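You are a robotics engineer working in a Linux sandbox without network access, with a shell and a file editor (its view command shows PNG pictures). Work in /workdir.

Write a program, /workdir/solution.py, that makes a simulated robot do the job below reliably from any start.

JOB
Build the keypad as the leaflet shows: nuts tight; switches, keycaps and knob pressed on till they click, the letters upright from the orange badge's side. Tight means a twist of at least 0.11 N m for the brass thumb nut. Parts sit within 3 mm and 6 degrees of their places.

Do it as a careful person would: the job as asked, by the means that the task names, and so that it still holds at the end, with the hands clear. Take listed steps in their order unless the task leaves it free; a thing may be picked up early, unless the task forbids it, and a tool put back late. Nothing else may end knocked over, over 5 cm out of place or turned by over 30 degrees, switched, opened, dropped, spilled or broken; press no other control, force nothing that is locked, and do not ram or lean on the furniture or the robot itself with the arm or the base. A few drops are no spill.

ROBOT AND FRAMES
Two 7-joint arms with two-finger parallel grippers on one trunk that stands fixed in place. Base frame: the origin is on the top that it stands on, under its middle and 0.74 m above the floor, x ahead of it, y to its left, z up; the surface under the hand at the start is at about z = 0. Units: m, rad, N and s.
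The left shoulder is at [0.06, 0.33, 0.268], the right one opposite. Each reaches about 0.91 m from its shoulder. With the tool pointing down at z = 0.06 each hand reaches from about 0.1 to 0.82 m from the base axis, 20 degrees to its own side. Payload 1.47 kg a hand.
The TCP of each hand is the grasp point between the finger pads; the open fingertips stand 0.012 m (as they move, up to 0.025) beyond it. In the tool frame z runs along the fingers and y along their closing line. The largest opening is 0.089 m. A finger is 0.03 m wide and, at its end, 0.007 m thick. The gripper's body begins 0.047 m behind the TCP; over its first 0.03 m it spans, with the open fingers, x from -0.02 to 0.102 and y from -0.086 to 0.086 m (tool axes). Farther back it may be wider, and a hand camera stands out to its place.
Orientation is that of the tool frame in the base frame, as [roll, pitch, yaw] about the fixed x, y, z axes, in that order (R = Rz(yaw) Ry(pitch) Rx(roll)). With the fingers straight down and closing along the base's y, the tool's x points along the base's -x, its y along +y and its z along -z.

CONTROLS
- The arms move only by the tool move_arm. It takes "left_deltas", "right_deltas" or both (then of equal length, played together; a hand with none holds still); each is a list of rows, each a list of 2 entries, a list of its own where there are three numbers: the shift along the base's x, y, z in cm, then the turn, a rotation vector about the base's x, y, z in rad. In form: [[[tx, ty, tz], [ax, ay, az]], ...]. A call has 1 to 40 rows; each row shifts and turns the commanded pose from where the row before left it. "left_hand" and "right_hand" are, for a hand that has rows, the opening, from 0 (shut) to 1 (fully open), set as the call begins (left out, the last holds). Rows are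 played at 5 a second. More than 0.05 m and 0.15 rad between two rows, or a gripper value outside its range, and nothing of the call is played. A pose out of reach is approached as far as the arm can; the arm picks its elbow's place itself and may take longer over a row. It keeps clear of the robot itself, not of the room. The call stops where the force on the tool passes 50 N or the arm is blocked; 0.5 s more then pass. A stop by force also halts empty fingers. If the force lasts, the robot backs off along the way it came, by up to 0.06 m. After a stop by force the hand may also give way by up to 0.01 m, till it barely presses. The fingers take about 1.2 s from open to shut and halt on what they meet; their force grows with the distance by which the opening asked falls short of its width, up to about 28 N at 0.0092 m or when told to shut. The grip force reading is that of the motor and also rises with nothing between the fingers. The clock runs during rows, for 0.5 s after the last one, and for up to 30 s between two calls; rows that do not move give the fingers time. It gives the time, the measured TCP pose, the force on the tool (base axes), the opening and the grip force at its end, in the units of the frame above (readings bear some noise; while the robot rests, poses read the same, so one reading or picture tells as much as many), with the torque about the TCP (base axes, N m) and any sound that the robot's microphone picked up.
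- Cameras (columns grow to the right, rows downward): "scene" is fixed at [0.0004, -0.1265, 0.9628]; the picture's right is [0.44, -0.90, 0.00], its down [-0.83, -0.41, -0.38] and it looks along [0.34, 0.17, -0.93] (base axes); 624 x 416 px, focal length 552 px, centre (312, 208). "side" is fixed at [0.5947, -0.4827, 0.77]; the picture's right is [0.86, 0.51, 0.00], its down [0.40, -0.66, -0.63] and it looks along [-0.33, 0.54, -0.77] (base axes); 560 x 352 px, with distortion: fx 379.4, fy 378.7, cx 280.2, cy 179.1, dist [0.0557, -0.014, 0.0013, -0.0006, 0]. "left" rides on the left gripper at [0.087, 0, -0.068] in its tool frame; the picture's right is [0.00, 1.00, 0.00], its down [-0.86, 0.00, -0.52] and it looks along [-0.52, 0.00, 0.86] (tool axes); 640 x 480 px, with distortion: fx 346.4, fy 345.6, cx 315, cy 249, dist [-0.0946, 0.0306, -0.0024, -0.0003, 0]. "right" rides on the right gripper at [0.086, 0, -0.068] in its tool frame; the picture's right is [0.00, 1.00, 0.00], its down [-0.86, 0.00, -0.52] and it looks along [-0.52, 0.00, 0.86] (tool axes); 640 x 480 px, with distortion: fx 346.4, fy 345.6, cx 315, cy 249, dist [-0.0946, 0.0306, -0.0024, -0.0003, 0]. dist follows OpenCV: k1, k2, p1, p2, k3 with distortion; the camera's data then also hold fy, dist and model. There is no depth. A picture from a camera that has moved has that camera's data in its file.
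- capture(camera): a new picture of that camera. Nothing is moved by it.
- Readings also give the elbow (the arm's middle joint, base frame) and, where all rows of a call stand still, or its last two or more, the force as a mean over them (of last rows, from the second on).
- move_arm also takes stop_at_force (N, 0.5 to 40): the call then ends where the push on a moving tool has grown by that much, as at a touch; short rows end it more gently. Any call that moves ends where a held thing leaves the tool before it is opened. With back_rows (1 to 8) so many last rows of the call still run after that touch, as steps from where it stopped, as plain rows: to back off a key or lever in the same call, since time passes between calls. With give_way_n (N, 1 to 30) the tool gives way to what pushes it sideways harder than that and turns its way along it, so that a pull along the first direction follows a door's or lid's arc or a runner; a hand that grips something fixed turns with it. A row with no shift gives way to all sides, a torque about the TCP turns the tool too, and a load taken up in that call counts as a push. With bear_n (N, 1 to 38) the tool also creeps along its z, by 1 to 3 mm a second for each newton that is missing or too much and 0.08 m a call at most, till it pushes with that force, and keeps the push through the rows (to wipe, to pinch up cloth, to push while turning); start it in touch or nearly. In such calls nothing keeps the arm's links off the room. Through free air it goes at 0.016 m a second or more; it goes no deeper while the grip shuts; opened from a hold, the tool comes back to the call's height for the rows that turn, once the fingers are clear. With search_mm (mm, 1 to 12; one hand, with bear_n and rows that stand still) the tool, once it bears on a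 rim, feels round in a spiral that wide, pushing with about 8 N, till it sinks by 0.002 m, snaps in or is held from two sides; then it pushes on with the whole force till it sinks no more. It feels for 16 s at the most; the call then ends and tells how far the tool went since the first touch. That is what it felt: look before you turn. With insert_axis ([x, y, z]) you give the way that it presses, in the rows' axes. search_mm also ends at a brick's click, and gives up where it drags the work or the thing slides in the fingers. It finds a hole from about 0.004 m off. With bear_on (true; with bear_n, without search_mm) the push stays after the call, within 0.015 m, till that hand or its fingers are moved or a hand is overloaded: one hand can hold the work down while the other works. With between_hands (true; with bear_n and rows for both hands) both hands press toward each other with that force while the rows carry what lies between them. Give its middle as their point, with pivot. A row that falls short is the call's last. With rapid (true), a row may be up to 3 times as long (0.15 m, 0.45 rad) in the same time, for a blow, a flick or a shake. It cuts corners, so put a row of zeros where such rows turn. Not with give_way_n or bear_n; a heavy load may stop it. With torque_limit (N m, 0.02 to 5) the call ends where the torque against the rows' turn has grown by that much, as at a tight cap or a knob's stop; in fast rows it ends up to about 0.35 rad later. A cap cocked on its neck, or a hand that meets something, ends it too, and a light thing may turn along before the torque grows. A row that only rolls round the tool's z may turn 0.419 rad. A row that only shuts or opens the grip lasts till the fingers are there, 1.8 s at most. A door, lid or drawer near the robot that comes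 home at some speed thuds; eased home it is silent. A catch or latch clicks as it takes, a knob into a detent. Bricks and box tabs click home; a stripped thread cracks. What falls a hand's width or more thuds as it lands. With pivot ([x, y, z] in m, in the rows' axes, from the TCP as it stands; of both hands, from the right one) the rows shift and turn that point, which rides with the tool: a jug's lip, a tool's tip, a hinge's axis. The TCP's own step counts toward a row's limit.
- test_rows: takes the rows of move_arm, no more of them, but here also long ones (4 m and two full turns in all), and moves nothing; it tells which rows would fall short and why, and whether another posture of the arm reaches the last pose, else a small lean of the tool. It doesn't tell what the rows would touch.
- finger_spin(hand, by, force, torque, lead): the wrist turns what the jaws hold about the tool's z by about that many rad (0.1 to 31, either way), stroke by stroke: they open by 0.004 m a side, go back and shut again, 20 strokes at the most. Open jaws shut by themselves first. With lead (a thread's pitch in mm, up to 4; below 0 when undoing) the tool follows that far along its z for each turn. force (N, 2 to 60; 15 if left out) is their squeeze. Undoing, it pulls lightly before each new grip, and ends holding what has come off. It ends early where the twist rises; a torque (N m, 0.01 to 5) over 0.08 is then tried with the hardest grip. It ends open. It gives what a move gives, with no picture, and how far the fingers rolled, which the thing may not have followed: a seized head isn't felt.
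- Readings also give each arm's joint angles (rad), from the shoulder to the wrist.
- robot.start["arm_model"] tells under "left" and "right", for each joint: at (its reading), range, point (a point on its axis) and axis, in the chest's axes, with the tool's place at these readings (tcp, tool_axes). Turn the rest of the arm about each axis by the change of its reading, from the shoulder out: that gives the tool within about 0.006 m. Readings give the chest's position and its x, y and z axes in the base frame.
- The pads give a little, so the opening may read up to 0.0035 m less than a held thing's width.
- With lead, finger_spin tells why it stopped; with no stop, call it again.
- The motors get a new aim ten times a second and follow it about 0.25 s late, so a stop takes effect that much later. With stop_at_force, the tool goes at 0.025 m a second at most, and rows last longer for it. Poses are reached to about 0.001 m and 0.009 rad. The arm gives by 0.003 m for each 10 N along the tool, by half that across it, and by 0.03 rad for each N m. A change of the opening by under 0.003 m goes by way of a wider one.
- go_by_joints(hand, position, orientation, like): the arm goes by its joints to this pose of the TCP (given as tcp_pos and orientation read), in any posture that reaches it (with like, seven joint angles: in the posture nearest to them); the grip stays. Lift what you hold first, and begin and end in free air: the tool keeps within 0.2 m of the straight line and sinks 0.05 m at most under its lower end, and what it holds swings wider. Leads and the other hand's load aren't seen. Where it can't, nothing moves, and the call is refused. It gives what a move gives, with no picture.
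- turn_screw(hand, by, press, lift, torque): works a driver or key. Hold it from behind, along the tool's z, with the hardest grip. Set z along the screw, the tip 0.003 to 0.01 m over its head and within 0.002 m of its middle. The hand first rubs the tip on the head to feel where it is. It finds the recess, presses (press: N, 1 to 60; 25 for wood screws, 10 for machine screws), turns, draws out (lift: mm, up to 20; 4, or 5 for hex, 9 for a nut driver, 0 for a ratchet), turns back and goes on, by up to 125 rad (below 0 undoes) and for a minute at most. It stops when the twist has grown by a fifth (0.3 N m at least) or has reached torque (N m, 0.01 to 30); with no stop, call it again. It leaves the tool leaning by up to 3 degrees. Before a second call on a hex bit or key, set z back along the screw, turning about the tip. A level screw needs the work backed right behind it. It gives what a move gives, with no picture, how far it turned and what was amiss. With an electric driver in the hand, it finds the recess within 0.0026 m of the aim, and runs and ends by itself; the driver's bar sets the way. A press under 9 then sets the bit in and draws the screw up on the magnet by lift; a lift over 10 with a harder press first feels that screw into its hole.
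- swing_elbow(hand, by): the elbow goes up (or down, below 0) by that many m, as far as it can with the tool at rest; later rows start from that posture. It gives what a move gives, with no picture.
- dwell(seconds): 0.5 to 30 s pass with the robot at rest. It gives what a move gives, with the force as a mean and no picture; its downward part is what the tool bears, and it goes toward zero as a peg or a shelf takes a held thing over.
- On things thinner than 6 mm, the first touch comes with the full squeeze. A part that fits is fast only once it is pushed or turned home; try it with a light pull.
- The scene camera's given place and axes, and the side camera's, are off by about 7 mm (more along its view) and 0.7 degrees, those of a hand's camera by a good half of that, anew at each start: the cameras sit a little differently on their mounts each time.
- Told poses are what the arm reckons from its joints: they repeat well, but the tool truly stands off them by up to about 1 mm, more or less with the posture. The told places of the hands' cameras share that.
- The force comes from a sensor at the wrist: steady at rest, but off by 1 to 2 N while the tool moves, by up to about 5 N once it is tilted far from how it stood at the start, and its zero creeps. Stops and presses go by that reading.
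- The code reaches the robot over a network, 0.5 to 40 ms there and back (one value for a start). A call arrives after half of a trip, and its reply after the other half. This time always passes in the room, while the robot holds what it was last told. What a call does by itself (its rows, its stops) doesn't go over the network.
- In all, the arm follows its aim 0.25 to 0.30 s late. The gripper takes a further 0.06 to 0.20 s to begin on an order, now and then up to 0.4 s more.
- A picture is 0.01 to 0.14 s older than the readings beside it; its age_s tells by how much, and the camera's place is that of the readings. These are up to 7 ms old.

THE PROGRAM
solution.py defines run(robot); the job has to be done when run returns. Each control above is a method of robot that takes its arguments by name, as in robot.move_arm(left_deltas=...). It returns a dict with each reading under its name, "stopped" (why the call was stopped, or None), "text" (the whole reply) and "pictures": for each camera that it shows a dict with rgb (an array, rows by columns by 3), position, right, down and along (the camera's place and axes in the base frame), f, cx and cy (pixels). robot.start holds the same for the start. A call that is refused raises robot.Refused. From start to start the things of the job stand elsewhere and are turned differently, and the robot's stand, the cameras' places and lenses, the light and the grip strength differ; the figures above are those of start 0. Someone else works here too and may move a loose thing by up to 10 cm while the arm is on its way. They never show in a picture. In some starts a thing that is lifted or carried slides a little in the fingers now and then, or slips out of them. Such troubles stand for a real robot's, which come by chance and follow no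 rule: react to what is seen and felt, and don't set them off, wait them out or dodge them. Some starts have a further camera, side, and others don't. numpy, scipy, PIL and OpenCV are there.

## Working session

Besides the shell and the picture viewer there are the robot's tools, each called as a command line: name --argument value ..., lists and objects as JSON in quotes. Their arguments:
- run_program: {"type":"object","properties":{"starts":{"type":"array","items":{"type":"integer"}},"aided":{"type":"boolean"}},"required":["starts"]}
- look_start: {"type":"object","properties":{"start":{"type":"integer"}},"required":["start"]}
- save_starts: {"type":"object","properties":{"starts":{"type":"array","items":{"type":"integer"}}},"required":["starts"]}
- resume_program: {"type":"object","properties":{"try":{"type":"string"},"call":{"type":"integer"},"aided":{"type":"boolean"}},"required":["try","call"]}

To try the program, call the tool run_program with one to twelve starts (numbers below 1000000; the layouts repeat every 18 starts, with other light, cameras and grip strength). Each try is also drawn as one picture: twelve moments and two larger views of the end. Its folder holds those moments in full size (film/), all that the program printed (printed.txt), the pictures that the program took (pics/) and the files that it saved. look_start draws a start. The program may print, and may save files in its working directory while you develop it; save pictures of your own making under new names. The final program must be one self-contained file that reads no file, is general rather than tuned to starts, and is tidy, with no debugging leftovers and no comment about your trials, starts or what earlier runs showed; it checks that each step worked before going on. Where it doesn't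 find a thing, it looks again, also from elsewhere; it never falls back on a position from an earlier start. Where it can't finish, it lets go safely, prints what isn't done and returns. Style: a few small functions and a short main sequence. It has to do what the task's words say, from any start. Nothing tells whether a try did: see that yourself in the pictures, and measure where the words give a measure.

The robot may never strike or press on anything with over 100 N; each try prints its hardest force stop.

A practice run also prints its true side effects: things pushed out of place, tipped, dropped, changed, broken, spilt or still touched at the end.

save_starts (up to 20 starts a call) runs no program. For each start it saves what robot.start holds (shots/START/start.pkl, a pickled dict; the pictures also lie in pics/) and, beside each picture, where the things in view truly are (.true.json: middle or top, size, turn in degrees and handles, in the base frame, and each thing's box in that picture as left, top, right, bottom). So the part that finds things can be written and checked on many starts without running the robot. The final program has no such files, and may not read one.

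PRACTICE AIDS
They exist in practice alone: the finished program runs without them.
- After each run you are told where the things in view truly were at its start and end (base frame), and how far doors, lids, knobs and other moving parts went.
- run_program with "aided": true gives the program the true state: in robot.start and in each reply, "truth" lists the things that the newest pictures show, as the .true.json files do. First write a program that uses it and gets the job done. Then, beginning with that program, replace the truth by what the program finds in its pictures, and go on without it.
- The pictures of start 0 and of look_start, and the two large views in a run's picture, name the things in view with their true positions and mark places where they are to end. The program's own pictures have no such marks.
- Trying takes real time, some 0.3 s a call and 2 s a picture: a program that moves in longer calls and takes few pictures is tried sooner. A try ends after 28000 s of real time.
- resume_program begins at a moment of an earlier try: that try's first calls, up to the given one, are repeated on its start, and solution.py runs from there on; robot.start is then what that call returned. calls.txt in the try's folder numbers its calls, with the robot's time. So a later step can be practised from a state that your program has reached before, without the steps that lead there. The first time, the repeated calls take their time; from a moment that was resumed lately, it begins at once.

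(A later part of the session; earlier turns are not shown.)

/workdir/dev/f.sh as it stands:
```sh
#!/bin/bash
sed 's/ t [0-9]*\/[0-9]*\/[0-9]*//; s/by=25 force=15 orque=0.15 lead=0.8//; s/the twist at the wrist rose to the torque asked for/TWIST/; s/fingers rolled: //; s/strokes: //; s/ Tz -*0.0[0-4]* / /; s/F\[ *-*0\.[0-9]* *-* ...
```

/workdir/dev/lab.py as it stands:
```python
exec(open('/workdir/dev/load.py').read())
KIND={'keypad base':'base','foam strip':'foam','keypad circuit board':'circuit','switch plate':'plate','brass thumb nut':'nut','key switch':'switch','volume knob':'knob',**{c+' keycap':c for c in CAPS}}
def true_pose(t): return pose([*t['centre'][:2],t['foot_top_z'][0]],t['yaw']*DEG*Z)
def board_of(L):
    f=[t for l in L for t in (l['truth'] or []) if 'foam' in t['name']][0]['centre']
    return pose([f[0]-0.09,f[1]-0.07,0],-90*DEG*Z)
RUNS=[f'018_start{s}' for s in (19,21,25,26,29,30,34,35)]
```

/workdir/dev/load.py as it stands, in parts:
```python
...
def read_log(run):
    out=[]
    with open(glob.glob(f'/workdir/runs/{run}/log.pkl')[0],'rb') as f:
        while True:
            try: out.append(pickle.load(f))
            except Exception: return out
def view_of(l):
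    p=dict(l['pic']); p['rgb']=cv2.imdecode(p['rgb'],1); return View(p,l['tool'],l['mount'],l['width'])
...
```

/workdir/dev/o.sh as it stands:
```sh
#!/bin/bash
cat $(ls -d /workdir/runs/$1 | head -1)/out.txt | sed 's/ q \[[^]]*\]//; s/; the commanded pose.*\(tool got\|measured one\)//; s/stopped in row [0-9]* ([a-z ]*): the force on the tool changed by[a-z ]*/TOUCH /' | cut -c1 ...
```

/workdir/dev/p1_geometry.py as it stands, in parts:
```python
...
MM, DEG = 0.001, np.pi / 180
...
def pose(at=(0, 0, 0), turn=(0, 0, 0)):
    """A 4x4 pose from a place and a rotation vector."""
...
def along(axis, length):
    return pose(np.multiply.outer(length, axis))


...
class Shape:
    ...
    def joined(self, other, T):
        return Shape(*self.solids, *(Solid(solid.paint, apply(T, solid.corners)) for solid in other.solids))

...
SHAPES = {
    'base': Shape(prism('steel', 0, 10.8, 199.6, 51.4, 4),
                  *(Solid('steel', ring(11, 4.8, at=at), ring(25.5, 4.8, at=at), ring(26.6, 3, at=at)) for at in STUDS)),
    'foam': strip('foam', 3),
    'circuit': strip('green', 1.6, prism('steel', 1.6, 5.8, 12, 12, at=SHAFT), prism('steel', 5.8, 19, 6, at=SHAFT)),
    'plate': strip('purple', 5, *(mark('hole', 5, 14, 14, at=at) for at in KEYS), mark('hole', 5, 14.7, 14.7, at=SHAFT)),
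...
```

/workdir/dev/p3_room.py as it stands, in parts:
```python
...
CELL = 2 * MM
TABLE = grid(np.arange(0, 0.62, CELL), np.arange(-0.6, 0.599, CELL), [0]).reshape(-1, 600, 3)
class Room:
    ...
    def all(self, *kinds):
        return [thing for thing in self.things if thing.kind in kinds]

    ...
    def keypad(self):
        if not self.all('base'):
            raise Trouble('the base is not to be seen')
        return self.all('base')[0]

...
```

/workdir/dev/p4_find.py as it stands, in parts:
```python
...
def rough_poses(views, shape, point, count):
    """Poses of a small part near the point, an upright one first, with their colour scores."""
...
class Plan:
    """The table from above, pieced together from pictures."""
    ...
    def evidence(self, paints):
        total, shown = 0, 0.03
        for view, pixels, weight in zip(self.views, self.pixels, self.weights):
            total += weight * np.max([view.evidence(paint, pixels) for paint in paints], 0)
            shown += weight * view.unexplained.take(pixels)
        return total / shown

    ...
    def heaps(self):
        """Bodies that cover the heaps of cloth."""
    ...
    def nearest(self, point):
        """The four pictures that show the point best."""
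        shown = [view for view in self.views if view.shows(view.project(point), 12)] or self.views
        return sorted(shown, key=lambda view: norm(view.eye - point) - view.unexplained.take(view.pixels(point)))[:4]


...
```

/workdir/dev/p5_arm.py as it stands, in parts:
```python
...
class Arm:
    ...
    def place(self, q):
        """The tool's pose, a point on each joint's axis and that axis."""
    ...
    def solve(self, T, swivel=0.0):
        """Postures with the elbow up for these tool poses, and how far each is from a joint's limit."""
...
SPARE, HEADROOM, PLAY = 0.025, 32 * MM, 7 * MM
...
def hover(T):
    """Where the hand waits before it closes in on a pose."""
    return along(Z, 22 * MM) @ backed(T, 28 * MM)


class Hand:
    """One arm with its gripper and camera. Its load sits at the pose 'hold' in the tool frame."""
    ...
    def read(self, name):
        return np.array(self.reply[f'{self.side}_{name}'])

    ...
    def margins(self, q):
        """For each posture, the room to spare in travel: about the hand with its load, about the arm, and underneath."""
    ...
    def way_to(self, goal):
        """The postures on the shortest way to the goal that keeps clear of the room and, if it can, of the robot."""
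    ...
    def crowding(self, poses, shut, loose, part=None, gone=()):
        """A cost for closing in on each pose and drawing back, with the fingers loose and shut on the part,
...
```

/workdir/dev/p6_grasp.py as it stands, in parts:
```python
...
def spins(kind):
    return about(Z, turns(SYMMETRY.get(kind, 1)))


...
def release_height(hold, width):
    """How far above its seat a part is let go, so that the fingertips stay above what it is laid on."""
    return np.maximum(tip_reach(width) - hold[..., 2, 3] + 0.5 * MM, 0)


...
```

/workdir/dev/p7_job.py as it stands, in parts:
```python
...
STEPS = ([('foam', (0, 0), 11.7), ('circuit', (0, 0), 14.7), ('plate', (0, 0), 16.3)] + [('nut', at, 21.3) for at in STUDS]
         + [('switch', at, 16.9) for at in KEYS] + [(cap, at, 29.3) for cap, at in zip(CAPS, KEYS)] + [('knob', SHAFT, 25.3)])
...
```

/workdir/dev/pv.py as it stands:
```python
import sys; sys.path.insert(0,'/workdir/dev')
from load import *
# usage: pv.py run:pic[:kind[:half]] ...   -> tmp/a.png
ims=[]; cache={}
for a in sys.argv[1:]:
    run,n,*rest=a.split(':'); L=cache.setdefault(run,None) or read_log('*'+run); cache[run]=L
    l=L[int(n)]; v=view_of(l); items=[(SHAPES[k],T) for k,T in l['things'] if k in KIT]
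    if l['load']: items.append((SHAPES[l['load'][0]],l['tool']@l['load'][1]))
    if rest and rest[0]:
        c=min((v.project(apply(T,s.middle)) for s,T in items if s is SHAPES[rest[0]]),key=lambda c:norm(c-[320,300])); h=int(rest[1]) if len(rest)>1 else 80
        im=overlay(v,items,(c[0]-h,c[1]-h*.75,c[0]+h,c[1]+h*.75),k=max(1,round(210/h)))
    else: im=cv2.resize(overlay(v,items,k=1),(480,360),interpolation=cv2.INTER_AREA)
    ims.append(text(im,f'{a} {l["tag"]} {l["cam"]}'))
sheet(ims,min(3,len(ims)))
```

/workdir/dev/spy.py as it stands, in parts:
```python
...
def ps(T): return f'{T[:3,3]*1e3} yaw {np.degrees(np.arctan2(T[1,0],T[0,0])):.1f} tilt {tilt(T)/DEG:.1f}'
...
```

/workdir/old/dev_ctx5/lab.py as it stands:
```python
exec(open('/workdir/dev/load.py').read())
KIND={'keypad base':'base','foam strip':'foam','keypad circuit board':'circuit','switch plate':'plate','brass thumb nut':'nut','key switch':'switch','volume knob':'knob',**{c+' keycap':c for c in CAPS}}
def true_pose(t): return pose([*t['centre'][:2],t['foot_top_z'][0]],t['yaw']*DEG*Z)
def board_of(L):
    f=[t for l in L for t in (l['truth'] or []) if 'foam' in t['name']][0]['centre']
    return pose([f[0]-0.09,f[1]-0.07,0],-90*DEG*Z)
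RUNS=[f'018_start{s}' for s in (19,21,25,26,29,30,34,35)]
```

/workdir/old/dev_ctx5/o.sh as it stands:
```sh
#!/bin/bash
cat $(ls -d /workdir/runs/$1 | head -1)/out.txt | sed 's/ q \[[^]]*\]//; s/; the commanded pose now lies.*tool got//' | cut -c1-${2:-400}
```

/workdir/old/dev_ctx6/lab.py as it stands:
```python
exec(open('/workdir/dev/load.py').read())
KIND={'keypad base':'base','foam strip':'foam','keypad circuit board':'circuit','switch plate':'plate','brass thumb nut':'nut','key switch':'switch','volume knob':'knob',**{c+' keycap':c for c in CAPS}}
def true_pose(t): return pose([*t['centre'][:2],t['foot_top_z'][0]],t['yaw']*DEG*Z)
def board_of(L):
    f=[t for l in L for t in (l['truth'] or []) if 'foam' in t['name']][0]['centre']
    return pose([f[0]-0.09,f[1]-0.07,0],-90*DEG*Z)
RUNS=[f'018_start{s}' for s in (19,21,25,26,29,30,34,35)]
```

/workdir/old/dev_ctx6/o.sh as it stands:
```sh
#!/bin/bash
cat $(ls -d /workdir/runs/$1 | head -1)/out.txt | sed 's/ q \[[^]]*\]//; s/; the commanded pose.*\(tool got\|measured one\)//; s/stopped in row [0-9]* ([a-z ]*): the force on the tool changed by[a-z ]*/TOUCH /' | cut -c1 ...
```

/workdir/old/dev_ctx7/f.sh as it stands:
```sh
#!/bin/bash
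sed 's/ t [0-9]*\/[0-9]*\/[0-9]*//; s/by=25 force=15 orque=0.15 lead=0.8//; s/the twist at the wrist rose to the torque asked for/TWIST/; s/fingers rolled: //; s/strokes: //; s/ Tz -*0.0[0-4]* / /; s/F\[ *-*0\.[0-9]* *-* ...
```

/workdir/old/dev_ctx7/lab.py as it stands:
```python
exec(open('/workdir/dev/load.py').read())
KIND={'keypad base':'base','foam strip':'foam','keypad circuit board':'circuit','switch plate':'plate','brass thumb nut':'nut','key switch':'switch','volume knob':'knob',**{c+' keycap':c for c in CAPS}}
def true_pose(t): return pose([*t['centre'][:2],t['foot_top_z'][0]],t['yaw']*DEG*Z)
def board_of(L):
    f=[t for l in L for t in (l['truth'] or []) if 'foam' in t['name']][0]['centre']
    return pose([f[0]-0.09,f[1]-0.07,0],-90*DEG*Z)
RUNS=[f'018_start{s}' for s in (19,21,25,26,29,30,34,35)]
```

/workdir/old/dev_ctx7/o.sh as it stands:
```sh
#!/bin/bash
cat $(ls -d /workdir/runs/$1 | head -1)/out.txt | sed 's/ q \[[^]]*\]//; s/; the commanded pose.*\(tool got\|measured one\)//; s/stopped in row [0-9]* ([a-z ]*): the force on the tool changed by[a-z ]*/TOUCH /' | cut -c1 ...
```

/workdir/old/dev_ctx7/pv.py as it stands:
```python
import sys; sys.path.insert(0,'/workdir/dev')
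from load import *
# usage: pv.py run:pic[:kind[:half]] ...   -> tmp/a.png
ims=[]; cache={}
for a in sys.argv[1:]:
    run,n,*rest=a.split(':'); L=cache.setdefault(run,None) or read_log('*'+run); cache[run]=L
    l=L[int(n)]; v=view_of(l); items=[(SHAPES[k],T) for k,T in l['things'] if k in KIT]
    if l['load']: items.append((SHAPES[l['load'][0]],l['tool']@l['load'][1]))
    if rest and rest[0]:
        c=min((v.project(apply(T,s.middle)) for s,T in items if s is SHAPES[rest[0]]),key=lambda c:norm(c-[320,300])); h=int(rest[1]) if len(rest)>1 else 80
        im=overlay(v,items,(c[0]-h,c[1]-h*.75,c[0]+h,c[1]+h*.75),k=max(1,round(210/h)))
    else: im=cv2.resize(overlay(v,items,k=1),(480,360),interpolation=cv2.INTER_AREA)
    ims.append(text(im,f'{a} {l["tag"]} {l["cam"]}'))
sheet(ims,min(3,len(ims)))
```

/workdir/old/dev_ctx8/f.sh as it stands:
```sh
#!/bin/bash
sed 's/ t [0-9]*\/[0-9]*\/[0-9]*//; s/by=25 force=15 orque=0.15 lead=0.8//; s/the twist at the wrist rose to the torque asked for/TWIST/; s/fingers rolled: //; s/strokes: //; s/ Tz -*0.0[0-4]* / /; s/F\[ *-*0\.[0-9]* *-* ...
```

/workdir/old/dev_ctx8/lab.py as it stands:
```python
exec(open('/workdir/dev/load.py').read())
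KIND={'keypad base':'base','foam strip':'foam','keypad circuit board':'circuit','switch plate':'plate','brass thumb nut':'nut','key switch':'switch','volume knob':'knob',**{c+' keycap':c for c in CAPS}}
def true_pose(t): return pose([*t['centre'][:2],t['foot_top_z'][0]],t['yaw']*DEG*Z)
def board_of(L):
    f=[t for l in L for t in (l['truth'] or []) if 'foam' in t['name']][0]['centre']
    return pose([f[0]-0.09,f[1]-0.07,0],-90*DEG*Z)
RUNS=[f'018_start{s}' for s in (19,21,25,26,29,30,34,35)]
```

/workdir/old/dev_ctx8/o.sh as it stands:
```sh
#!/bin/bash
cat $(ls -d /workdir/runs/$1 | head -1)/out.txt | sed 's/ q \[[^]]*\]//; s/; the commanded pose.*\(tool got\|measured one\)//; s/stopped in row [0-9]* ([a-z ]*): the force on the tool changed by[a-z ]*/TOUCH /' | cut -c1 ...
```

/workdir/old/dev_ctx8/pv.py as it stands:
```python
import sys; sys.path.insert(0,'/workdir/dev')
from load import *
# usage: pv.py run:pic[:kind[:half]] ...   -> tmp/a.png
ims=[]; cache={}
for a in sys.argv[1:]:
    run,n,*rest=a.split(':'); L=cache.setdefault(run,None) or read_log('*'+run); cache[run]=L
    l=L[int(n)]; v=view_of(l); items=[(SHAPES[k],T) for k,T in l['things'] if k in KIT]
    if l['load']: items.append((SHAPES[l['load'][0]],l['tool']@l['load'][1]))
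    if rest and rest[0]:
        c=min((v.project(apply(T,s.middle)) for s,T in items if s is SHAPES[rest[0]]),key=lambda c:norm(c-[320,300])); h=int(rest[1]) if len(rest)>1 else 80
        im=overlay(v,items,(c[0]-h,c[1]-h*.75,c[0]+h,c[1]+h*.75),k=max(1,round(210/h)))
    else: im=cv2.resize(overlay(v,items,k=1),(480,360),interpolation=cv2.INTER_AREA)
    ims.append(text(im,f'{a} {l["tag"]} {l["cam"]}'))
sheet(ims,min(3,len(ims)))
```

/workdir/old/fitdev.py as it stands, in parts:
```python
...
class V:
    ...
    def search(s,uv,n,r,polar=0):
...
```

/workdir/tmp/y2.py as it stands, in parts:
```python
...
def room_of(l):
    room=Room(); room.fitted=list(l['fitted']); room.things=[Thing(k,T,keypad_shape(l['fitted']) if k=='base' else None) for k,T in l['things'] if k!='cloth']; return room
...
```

```bash
cd /workdir && dev/o.sh 029_start95 | dev/f.sh 170 | awk '/== STEP circuit/{p=1} /== STEP plate/{p=0} p' | grep -v '^ #[0-9]* go' | awk '/SHIFT circuit/{q=1} q' | head -48 | cut -c1-150
```

```text
 SHIFT circuit [328.9 -8.2 18.7] yaw 89.9 tilt 29.9
 GRASP circuit left hold [-61. -0. 26.5] w 12
 follow circuit pic 61 share 0.91 moved [ 0. -0.2 0.4] [-0. 0.1 0.1] ERR [0. 0.8 0.2] dy 0.0 tt 30
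 #198 mo l [352. 52.7 58.8] y-90 l0 _hand=0.214 F[-0.4 1. 0.2] Tz 0.08 w 18.8 
 #199 mo l [342.1 52.6 42.5] y-90 l0 force=4 Tz 0.06 w 18.8 
 follow circuit pic 62 share 0.86 moved [-0. 0.2 0. ] [ 0. 0. -0.2] ERR [-0.1 0.8 0.4] dy -0.1 tt 30
 #201 mo l [342. 52.5 42.3] y-90 l0 _hand=0.0 w 12.0 
 #202 mo l [356.2 52.5 88.8] y-90 l0 force=7 Tz 0.05 w 12.0 
 #205 mo l [369.6 240. 46.7] y0 l0 w 12.0 
 #206 mo l [369.6 240.2 27. ] y0 l-0 force=3 F[-0.1 0.8 1. ] w 12.0 TOUCH 
 #207 mo l [369.6 240.2 26.9] y0 l-0 _hand=0.214 w 19.2 
 #208 mo l [368.8 240.4 77.3] y0 l-0 force=7 F[0. 1.2 0.1] w 19.2 
 #209 mo l [368.9 240.3 77.3] y0 l-0 _hand=1.0 F[-0.1 1.2 0.4] w 88.3 
 inspect circuit pic 64 share 0.87 col 1.51 [430.7 240.1 0.2] yaw 180.0 tilt 0.2 ERR [-0.3 0.1 -0.3] dy -0.0 tt 0
 GRASP circuit left hold [55. 0. 26.5] w 12
 follow circuit pic 65 share 0.89 moved [-0.1 -0.2 -0.1] [0. 0. 0.1] ERR [-0.1 0.3 -0.4] dy 0.1 tt 0
 #217 mo l [375.8 240.3 46.7] y-180 l-0 _hand=0.214 w 18.3 
 #218 mo l [376. 240.4 27. ] y-180 l-0 force=4 F[0.1 1.2 0.3] w 18.3 
 follow circuit pic 66 share 0.89 moved [-0.6 0. -0.1] [ 0. 0. -0.] ERR [ 0.5 0.3 -0.5] dy 0.1 tt 0
 #220 mo l [375.9 240.4 26.9] y-180 l-0 _hand=0.0 F[-0.1 1. 0.5] w 12.0 
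 #221 mo l [375.6 240.4 76.8] y-180 l-0 force=7 w 12.0 
Trying again: the left hand finds no room where it is needed.
 #223 mo l [374.1 240.3 46.4] y-180 l-0 w 12.0 
 #224 mo l [374.7 240.3 26.9] y-180 l-0 force=3 w 12.0 TOUCH 
 #225 mo l [374.7 240.3 26.9] y-180 l-0 _hand=0.214 w 19.2 
 #226 mo l [374.5 240.3 77.1] y-180 l0 force=7 w 19.2 
 #227 mo l [374.6 240.2 77. ] y-180 l0 _hand=1.0 w 88.3 
 inspect base pic 68 share 0.79 col 1.50 [300.1 -10. 8.6] yaw 89.9 tilt 0.1 ERR [ 0.1 -0. -0.1] dy -0.1 tt 0
 inspect circuit pic 70 share 0.84 col 1.52 [429.4 240.1 -0.6] yaw 179.9 tilt 1.1 ERR [-0.6 -0.1 -1.1] dy -0.1 tt 0
 GRASP circuit left hold [55. 0. 26.5] w 12
 follow circuit pic 71 share 0.81 moved [ 0.2 -0. 0.1] [ 0.1 -0.1 0. ] ERR [-0.7 -0. -1. ] dy -0.1 tt 0
 #239 mo l [374.2 239.3 46. ] y-180 l-0 _hand=0.214 w 18.3 
 #240 mo l [374.4 239.9 26.8] y-180 l-0 force=4 F[0.1 0.3 1.3] w 18.3 TOUCH 
 follow circuit pic 72 share 0.82 moved [-0.9 0.2 0.1] [ 0.1 -0.1 -0. ] ERR [ 0.2 -0.3 -0.9] dy -0.1 tt 0
 #242 mo l [374.4 240. 26.8] y-180 l-0 _hand=0.0 F[-0.2 0.7 1. ] w 12.0 
 #243 mo l [374.2 239.5 76.8] y-180 l-0 force=7 w 12.0 
Trying again: the left hand finds no room where it is needed.
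 #245 mo l [374. 239.8 47.3] y-180 l0 w 12.0 
 #246 mo l [373.9 239.9 27.3] y-180 l0 force=3 w 12.0 TOUCH 
 #247 mo l [373.9 239.9 27.2] y-180 l0 _hand=0.214 w 19.2 
 #248 mo l [374.2 240.1 78. ] y-180 l0 force=7 w 19.2 
 #249 mo l [374.4 240. 77.1] y-180 l0 _hand=1.0 w 88.8 
 inspect base pic 74 share 0.81 col 1.46 [300.2 -9.9 8.6] yaw 89.9 tilt 0.2 ERR [ 0.2 0.1 -0.1] dy -0.1 tt 0
 inspect circuit pic 76 share 0.84 col 1.51 [430. 239.8 -1.1] yaw 179.8 tilt 0.1 ERR [-0. -0.2 -1.6] dy -0.2 tt 0
 GRASP circuit left hold [55. 0. 26.5] w 12
 follow circuit pic 77 share 0.84 moved [0.6 0.1 0.1] [-0. -0.1 -0. ] ERR [-0.6 -0.3 -1.5] dy -0.2 tt 0
 #260 mo l [374.6 240.3 45.7] y-180 l-0 _hand=0.214 w 18.8 
 #261 mo l [374.7 240.4 26.6] y-180 l-0 force=4 w 18.8 TOUCH 
```

```bash
cd /workdir && for r in 029_start95 029_start97; do echo "## $r"; dev/o.sh $r | dev/f.sh 150 | grep -B6 'do not get down' | grep -v '^ #[0-9]* go\|^--\|_hand=\|Trying' | head -24; done
```

```text
## 029_start95
 SHIFT switch [220.5 -98.3 16.1] yaw 9.4 tilt 100.9
 GRASP switch right hold [-12.9 -0. 18.6] w 14
 follow switch pic 176 share 0.82 moved [ 0.1 -0.1 -0.5] [-0. -0. -1.1] ERR [ 0.7 0.6 -0.4] dy 1.6 tt 99
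 #578 mo r [ 223.6 -113. 49.4] y-261 l-5 force=4 F[-1.1 0.2 1.5] w 22.0 TOUCH 
 GRASP switch right hold [-4.4 0. 25. ] w 14
 follow switch pic 181 share 0.62 moved [-1.3 -0.5 0.1] [ 0. -0. -1.2] ERR [-0.1 -0. -0.1] dy -0.3 tt 99
 #593 mo r [ 233.5 -129.5 49.7] y-67 l56 force=4 F[-0.7 0.1 2.2] Tz -0.06 w 24.8 TOUCH 
 GRASP switch left hold [-12.9 0. 25.2] w 14
 follow switch pic 186 share 0.80 moved [-0. 0.1 0.5] [ 0. -0. 1.] ERR [ 0.8 -0.8 0.3] dy -0.6 tt 99
 #609 mo l [ 223.4 -122.6 50.6] y-262 l-15 force=4 F[-0.1 0.3 2. ] w 22.0 TOUCH 
 SHIFT switch [ 211.5 -131.2 16. ] yaw 170.8 tilt 99.5
 GRASP switch left hold [-4.5 -0. 27.5] w 14
 follow switch pic 191 share 0.78 moved [-0.1 -0.3 -0.1] [ 0. -0. 0.7] ERR [-0.1 1.3 -0.6] dy -0.3 tt 99
 #623 mo l [ 218.8 -103.6 44.8] y81 l55 force=4 w 21.6 TOUCH 
## 029_start97
 GRASP switch left hold [ 5.7 0. 27.3] w 14
 follow switch pic 144 share 0.69 moved [0.1 0.2 0. ] [ 0. -0. -0.4] ERR [-0.2 0.5 0.3] dy -0.1 tt 0
 #479 mo l [272.6 -10.9 45.6] y0 l-5 force=4 w 21.3 TOUCH 
 GRASP switch left hold [13.3 -0. 26.5] w 14
 follow switch pic 149 share 0.72 moved [-0. -0.1 0. ] [-0. 0. -1.1] ERR [-0.6 0.3 0.3] dy -1.3 tt 0
 #496 mo l [269.9 -10. 41.9] y-91 l-25 force=4 F[-1.1 -0.4 0. ] Tz 0.05 w 21.9 TOUCH 
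 SHIFT switch [269.5 -10.7 8.2] yaw -0.0 tilt 0.1
 GRASP switch left hold [-7.1 -0. 27. ] w 14
 follow switch pic 154 share 0.76 moved [0.3 0. 0. ] [ 0. 0. -0.3] ERR [-0.2 0.4 0.1] dy -0.3 tt 0
 #511 mo l [267.2 -10.4 46.2] y-180 l15 force=4 w 21.9 TOUCH 
 GRASP switch left hold [-7. -0. 27.] w 14
 follow switch pic 159 share 0.71 moved [ 0. 0. -0.] [ 0. -0. -0.6] ERR [-0.4 0.6 0.4] dy -0.1 tt 0
 #527 mo l [270.2 -8.9 41. ] y90 l15 force=4 Tz 0.05 w 21.6 TOUCH 
 GRASP switch right hold [-5.7 0. 27.3] w 14
 follow switch pic 164 share 0.74 moved [-0. -0.2 0. ] [-0. 0. -0.1] ERR [-0.1 0.5 0.4] dy -0.3 tt 0
 #542 mo r [267. -10.5 45.7] y-0 l5 force=4 F[-0.6 -1. 0.8] w 20.7 TOUCH 
 GRASP switch right hold [-4.3 -0. 27.3] w 14
 follow switch pic 169 share 0.79 moved [-0.3 -0.3 0. ] [-0. -0. 0.] ERR [-0.5 0.4 0. ] dy -0.0 tt 0
 #557 mo r [269.9 -3.2 39.3] y-90 l-5 force=4 w 21.9 TOUCH 
 GRASP switch right hold [ 9.3 -0. 27.3] w 14
 follow switch pic 174 share 0.86 moved [ 0.3 -0. 0. ] [-0. 0. -0.4] ERR [0.1 0.6 0.3] dy -0.1 tt 0
 #573 mo r [257. -10.3 44.4] y-180 l5 force=4 w 21.3 TOUCH 
 SHIFT switch [269.9 -10.4 8.1] yaw -0.4 tilt 0.0
 GRASP switch right hold [ 8.3 -0. 29. ] w 14
```

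```bash
cd /workdir && grep -E '^    #(221|243) ' runs/029_start95/out.txt | cut -c1-250; cat > tmp/r1.py <<'E'
exec(open('/workdir/tmp/y2.py').read().split("if __name__")[0])
L=read_log('029_start95'); l=L[66]
st=pickle.load(open('/workdir/shots/5/start.pkl','rb'))
class R: start=st
room=room_of(l); part=room.all('circuit')[0]; room.things.remove(part)
h=Hand(R,'left',room); o=Hand(R,'right',room); h.other,o.other=o,h
import re
line=[x for x in open('/workdir/runs/029_start95/out.txt') if x.startswith('    #221 ')][0]
q=eval(re.search(r'q (\[[^]]*\])',line).group(1))
h.reply=dict(st); h.reply['left_joint angles']=q; h.reply['left_width']=0.012; h.aim=h.arm.place(np.array([q]))[0][0]
h.load=part; h.hold=inv(l['tool'])@part.pose; print(ps(h.hold), ps(room.keypad.pose), [ (t.kind,(t.centre*1e3).round()) for t in room.things])
seat=pose([0,0,14.7*MM]); seats=along(Z, release_height(h.hold, h.width)) @ seat @ spins('circuit')
T=room.keypad.pose@seats@inv(h.hold); print(ps(T[0]),h.crowding(T,h.width,h.width+PLAY), h.arm.solve(np.vstack([T,hover(T)])))
g=h.arm.solve(hover(T))[0][0]; print(h.way_to(g), h.margins(g[None]), h.margins(np.array([q])))
E
python3 tmp/r1.py;  python3 dev/pv.py 029_start95:176:switch:120 029_start95:180:switch:120 029_start95:191:switch:120
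```

```text
    #221 mo l [375.6 240.4  76.8] y-180 l-0 force=7 F[-0.1  0.9  0.1] Tz 0.0 w 12.0 q [0.26, -0.18, 0.02, 2.74, 0.01, 0.59, 0.26] t 359/574/44  
    #243 mo l [374.2 239.5  76.8] y-180 l-0 force=7 F[-0.1  0.9  0. ] Tz 0.0 w 12.0 q [0.27, -0.18, 0.02, 2.74, -0.03, 0.6, 0.31] t 392/621/46  
[55.  -0.1 26.6] [179.9  -0.1 179.8] [301.5 -10.5   7.8] [-0.1 -0.2 89.7] [('stand', array([-48.,   0., 350.])), ('columns', array([ 60.,   0., 165.])), ('board', array([ 275., -100.,    8.])), ('leaflet', array([553., -26., 131.])), ('base', array([301., -11.,  21.])), ('plate', array([285., 139.,  18.])), ('white', array([ 269., -140.,   16.])), ('yellow', array([ 281., -371.,   15.])), ('red', array([ 148., -450.,    5.])), ('green', array([198., -49.,  17.])), ('knob', array([ 343., -158.,   15.])), ('switch', array([ 302., -193.,   18.])), ('switch', array([140.,  53.,  13.])), ('blue', array([221.,   2.,  16.])), ('switch', array([281., 190.,  12.])), ('nut', array([ 89., -24.,  10.])), ('switch', array([103.,  59.,  13.])), ('switch', array([ 200., -109.,   17.])), ('nut', array([200.,  60.,  14.]))]
[301.9  44.2  49.5] [180.    0.4 -90.5] [0.] (array([[ 0.869,  0.045,  0.   ,  2.59 , -0.008,  0.513, -0.704],
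       [ 0.87 , -0.095,  0.   ,  2.558, -0.006,  0.684, -0.705]]), array([0.57 , 0.601]))
[] [[0.012 0.012 0.04 ]] [[0.012 0.012 0.015]]
```

View /workdir/tmp/a.png

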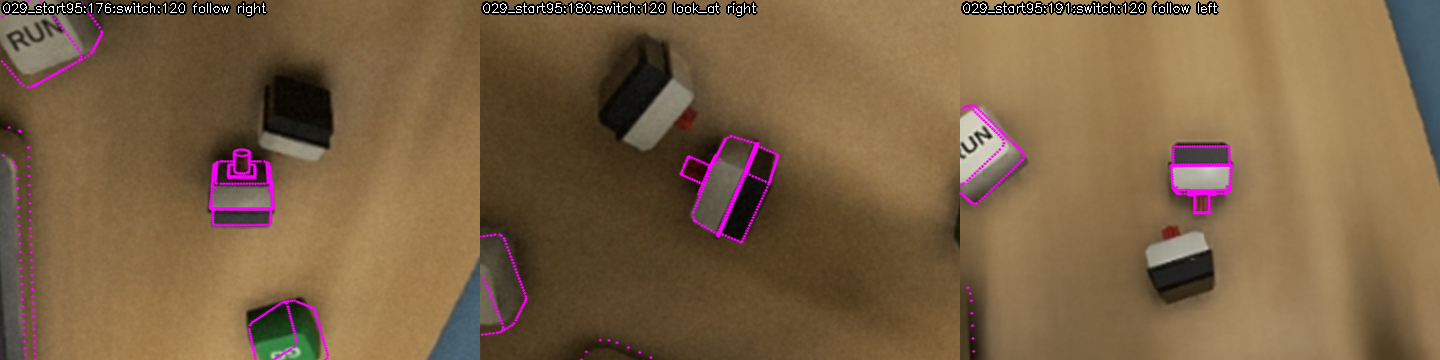

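```bash
cd /workdir && dev/o.sh 029_start95 700 | grep -n 'SURVEY\|DROP\|STEP\|not where\|get down\|inspect switch' | sed 's/base([^)]*)//; s/\(red\|green\|yellow\|blue\|white\|knob\|nut\)([^)]*) *//g' | cut -c1-170 | awk '/STEP switch/{p=1} p' | head -48
```

```text
378:== STEP switch call 397 t 996
381:  inspect switch pic 119 share 0.86 col 0.72 [ 201.  -109.8    8.2] yaw 30.5 tilt 0.0 ERR [0.  0.2 0.1] dy -0.5 true tilt 0
400:== STEP switch call 417 t 1097
404:  inspect switch pic 124 share 0.86 col 0.67 [ 302.2 -193.7    9. ] yaw 74.4 tilt 0.1 ERR [0.2 0.3 0.9] dy 0.4 true tilt 0
424:== STEP switch call 439 t 1173
428:  inspect switch pic 129 share 0.82 col 0.69 [143.   54.5   6.6] yaw -23.9 tilt 77.2 ERR [0.  0.6 0.3] dy 0.1 true tilt 77
429:  inspect switch pic 129 share 0.82 col 0.76 [102.4  58.8   0.6] yaw 39.1 tilt 0.1 ERR [0.4 0.8 0.5] dy 0.1 true tilt 0
440: DROP switch at [ 244.6 -100.9   68.7] yaw -21.3 tilt 61.7 in ['approach', 'set_down']
454: SURVEY  switch(281,190) switch(103,60) switch(166,-349)
460:  inspect switch pic 143 share 0.88 col 0.79 [281.3 190.1  -0.2] yaw -20.6 tilt 0.1 ERR [-0.7  0.1 -0.3] dy 0.4 true tilt 0
471: DROP switch at [232.9 -93.7  56.2] yaw -120.0 tilt 0.1 in ['approach', 'set_down']
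485: SURVEY  switch(227,-106) switch(103,59) switch(162,-354)
491:  inspect switch pic 157 share 0.68 col 0.60 [231.4 -98.9  19.5] yaw -32.1 tilt 136.8 ERR [-0.5 -0.5 -1.3] dy -1.1 true tilt 134
512:  inspect switch pic 161 share 0.76 col 0.57 [221.4 -97.2  16.2] yaw -30.1 tilt 99.5 ERR [-0.5 -0.9 -0.1] dy -1.1 true tilt 99
524: DROP switch at [220.2 -88.3  25.6] yaw 89.9 tilt 39.3 in ['set_down', 'shift']
539: SURVEY  switch(103,59) switch(165,-349) switch(221,-106)
545:  inspect switch pic 175 share 0.81 col 0.52 [220.5 -98.3  16.1] yaw 9.4 tilt 100.9 ERR [ 0.7  0.  -0.4] dy 1.4 true tilt 99
552:Trying again: the fingers do not get down to the switch.
560:  inspect switch pic 180 share 0.68 col 0.50 [220.8 -98.3  17.1] yaw 7.5 tilt 100.9 ERR [1.1 0.1 0.6] dy -0.5 true tilt 99
568:Trying again: the fingers do not get down to the switch.
576:  inspect switch pic 185 share 0.70 col 0.50 [220.7 -98.6  16.6] yaw 7.6 tilt 99.2 ERR [ 0.8 -0.3  0.3] dy -0.4 true tilt 99
585:Trying again: the fingers do not get down to the switch.
593:  inspect switch pic 190 share 0.80 col 0.69 [ 211.5 -131.2   16. ] yaw 170.8 tilt 99.5 ERR [-0.2  1.4 -0.3] dy -0.2 true tilt 99
600:Trying again: the fingers do not get down to the switch.
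608:  inspect switch pic 195 share 0.78 col 0.58 [ 211.6 -130.9   14.9] yaw 81.3 tilt 102.5 ERR [-0.   1.7 -1.8] dy 0.3 true tilt 99
626:  inspect switch pic 199 share 0.78 col 0.74 [235.2 -96.6   8.8] yaw 30.9 tilt 0.1 ERR [0.2 0.4 0.7] dy -0.1 true tilt 0
646:== STEP switch call 667 t 1926
652:  inspect switch pic 204 share 0.84 col 0.75 [102.2  58.7   0.7] yaw 39.2 tilt 0.0 ERR [0.2 0.7 0.6] dy 0.2 true tilt 0
671:== STEP switch call 690 t 1991
677:  inspect switch pic 209 share 0.42 col 0.10 [ 162.3 -346.     6.8] yaw 89.6 tilt 0.0 ERR [ -53.7 -238.    -0.3] dy -13.4 true tilt 99
678:Trying again: the switch is not where it was seen.
688: SURVEY  switch(217,-108) 
694:  inspect switch pic 221 share 0.75 col 0.55 [ 214.3 -100.3   15.7] yaw 14.0 tilt 99.8 ERR [ 0.2  0.1 -0.7] dy 1.0 true tilt 99
718:  inspect switch pic 225 share 0.88 col 0.71 [211.9 -99.6   8.8] yaw -1.5 tilt 0.1 ERR [-0.1  0.4  0.7] dy -0.5 true tilt 0
738:== STEP red call 762 t 2218
773: DROP red at [301.6 -68.   88.9] yaw 89.6 tilt 0.1 in ['bring', 'fasten']
787: SURVEY  
795:Trying again: the red is not where it was seen.
805: SURVEY  
819: SURVEY  
833: SURVEY  
847: SURVEY  
892:== STEP green call 947 t 2822
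916:== STEP yellow call 969 t 2966
941:== STEP blue call 992 t 3070
964:== STEP white call 1013 t 3134
988:== STEP knob call 1035 t 3220
```

```bash
cd /workdir && dev/o.sh 029_start95 700 | sed -n '773,892p' | grep -v '^    #' | cut -c1-170; python3 dev/pv.py 029_start95:209:switch:100 029_start95:236:base:140 029_start95:239:base:140
```

```text
 DROP red at [301.6 -68.   88.9] yaw 89.6 tilt 0.1 in ['bring', 'fasten']
Trying again: the red has slipped out of the fingers.
 SURVEY base(301,-10) yellow(282,-372) white(270,-140) green(200,-49) knob(343,-159) blue(221,3) nut(87,-24) nut(201,59) red(165,455)
  inspect base pic 247 share 0.77 col 0.78 [300.9 -10.6   8.6] yaw 89.7 tilt 0.2 ERR [-0.  -0.6 -0.1] dy -0.3 true tilt 0
  inspect red pic 249 share 0.41 col 0.13 [173.6 444.5  32.1] yaw -41.6 tilt 109.1 ERR [-131.3  509.4  -13.9] dy -126.6 true tilt 0
Trying again: the red is not where it was seen.
 SURVEY base(301,-11) white(270,-140) yellow(282,-372) green(201,-51) blue(221,2) nut(90,-24) knob(343,-159) nut(201,60)
  inspect base pic 259 share 0.76 col 0.69 [301.4 -10.    8.7] yaw 89.8 tilt 0.2 ERR [ 0.5  0.  -0. ] dy -0.2 true tilt 0
Trying again: no red is to be seen.
 SURVEY base(301,-10) yellow(282,-371) white(270,-141) nut(200,60) green(199,-50) knob(343,-159) blue(222,2) nut(90,-23)
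  inspect base pic 269 share 0.72 col 0.80 [301.  -10.4   8.8] yaw 89.7 tilt 0.3 ERR [ 0.1 -0.4  0.1] dy -0.3 true tilt 0
Trying again: no red is to be seen.
 SURVEY base(301,-10) yellow(282,-371) white(269,-140) knob(343,-159) blue(221,2) green(200,-50) nut(200,61) nut(90,-24)
  inspect base pic 279 share 0.73 col 0.75 [301.2 -10.4   8.9] yaw 89.8 tilt 0.2 ERR [ 0.3 -0.4  0.2] dy -0.2 true tilt 0
Trying again: no red is to be seen.
 SURVEY base(301,-10) yellow(281,-371) white(270,-141) green(200,-50) knob(342,-158) nut(90,-23) blue(221,2) nut(201,60) red(302,-69)
  inspect base pic 289 share 0.78 col 0.81 [300.8 -10.2   8.7] yaw 89.8 tilt 0.2 ERR [-0.1 -0.2  0. ] dy -0.2 true tilt 0
  inspect red pic 291 share 0.87 col 0.77 [300.8 -68.7  38.3] yaw 85.7 tilt 0.0 ERR [-0.2  0.3  0.2] dy 0.7 true tilt 0
 SHIFT red [300.8 -68.7  38.3] yaw 85.7 tilt 0.0
 GRASP red left hold [-5.5  0.  27.9] w 18
  follow red pic 292 share 0.90 moved [ 0.1 -0.1  0. ] [ 0.  -0.  -0.3] ERR [-0.1  0.4  0.3] dy 0.4 true tilt 0
  follow red pic 293 share 0.96 moved [0.2 0.3 0. ] [-0.  0. -0.] ERR [-0.4  0.6  0.3] dy 0.4 true tilt 0
  inspect red pic 295 share 0.94 col 0.92 [ 209.8 -119.5    7.6] yaw 59.6 tilt 0.0 ERR [-0.2  0.5 -0.4] dy -0.4 true tilt 0
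 GRASP red left hold [-4.  -0.  26.4] w 18
  follow red pic 296 share 0.86 moved [-0.  -0.3 -0. ] [-0.  -0.   0.5] ERR [ 0.1  0.3 -0.4] dy 0.0 true tilt 0
  follow red pic 297 share 0.88 moved [-0.   0.1  0. ] [-0. -0.  0.] ERR [-0.   0.4 -0.4] dy 0.1 true tilt 0
  bring red pic 298 share 0.88 moved [-0.   0.1  1.1] [-0.3  0.4 -0.2] ERR [-0.5  0.5  0.4] dy 0.4 true tilt 2
 FASTEN press_on gap 9.5 -> -0.7 True
== STEP green call 947 t 2822
```

View /workdir/tmp/a.png

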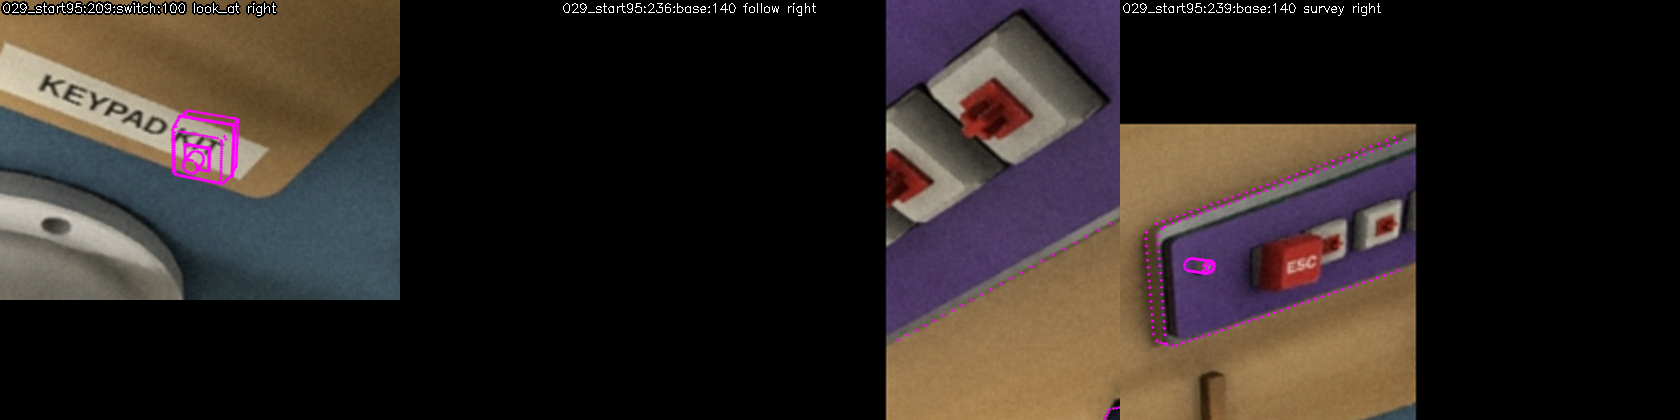

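```bash
cd /workdir && cat > tmp/r2.py <<'E'
exec(open('/workdir/tmp/y2.py').read().split("if __name__")[0])
def shape_for(fitted):
    s=SHAPES['base']; steps=[x for x in STEPS if x[0]!='nut' or 'nut' in fitted]
    for (k,at,h) in steps[:len(fitted)]: s=s.joined(SHAPES[k],pose(np.r_[at,h]*MM))
    return s
keypad_shape=shape_for
L=read_log('029_start95')
for i0 in (238,250,260):
    S=L[i0:i0+8]; assert all(l['tag']=='survey' for l in S)
    V=[view_of(l) for l in S]; room=room_of(S[0]); room.things=room.all('stand','columns','board','leaflet','base')
    plan=Plan(V,room); room.things+=plan.heaps(); plan=Plan(V,room)
    ev=plan.evidence(['red']); c=np.array([0.301,-0.069]); i,j=np.round((c-TABLE[0,0,:2])/CELL).astype(int)
    if i0==238: print((ev[i-7:i+8,j-7:j+8]*10).round().astype(int)); print(plan.points[i,j])
    for z in (0.038,0.044):
        p=np.r_[c,z]; poses,scores=rough_poses(plan.nearest(p),SHAPES['red'],p,80); print(i0,z,scores[:3],ps(poses[0]))
E
python3 tmp/r2.py
```

```text
[[ 0  0  0  0  0  0  0  0  0  0  0  0  0  0  0]
 [ 0  0  0  0  0  0  0  0  0  0  0  0  0  0  0]
 [ 0  0  0  0  0  0  0  0  0  0  0  0  0  0  0]
 [ 0  6  9  7  7  7  7  6  5  3  3  1 -3 -3 -4]
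 [ 0  8  5  4  5  9 10 10 10 10 10 10 10  7 -4]
 [ 0  9  9  4  6  9  0  0  0  0  0 10 10  8  1]
 [-4  5  4  5  6  9  0  0  0  0  0 10  9  5  1]
 [-2  4  3  4  8  9  0  0  0  0  0 10 10  4  1]
 [-2  6  4  6  9  9 -2  0  0  0  0  6 10  0  1]
 [-2  5  5  7  9  9  0  0  0  0  0  8  8  3  8]
 [-3  7  7  6  8  4  0  0  0  0  0  9  8  1  1]
 [-3  4  4  8  8 10 10 10 10 10 10 10  6  0  9]
 [ 0  9  9  5  7  9  9  7  7  8  8  6  0  9  8]
 [ 0 -2  4  6  8  9  1  2  2  3  1  2  5  8  0]
 [ 0  0  0  0  0  0  0  0  0  0  0  0  0  0  0]]
[ 0.3  -0.07  0.04]
238 0.038 [0.534 0.536 0.536] [301.7 -69.8  41.6] [ 0.   0.  10.4]
238 0.044 [0.549 0.539 0.515] [300.6 -66.9  45.5] [0.  0.  4.3]
250 0.038 [0.584 0.492 0.492] [301.3 -67.   44.7] [0.  0.  3.3]
250 0.044 [0.56  0.492 0.482] [301.1 -67.1  45.8] [0.  0.  1.2]
260 0.038 [0.569 0.596 0.596] [301.1 -71.1  33.8] [ 0.   0.  85.5]
260 0.044 [0.544 0.605 0.594] [300.7 -68.8  37.1] [ 0.  0. 94.]
```

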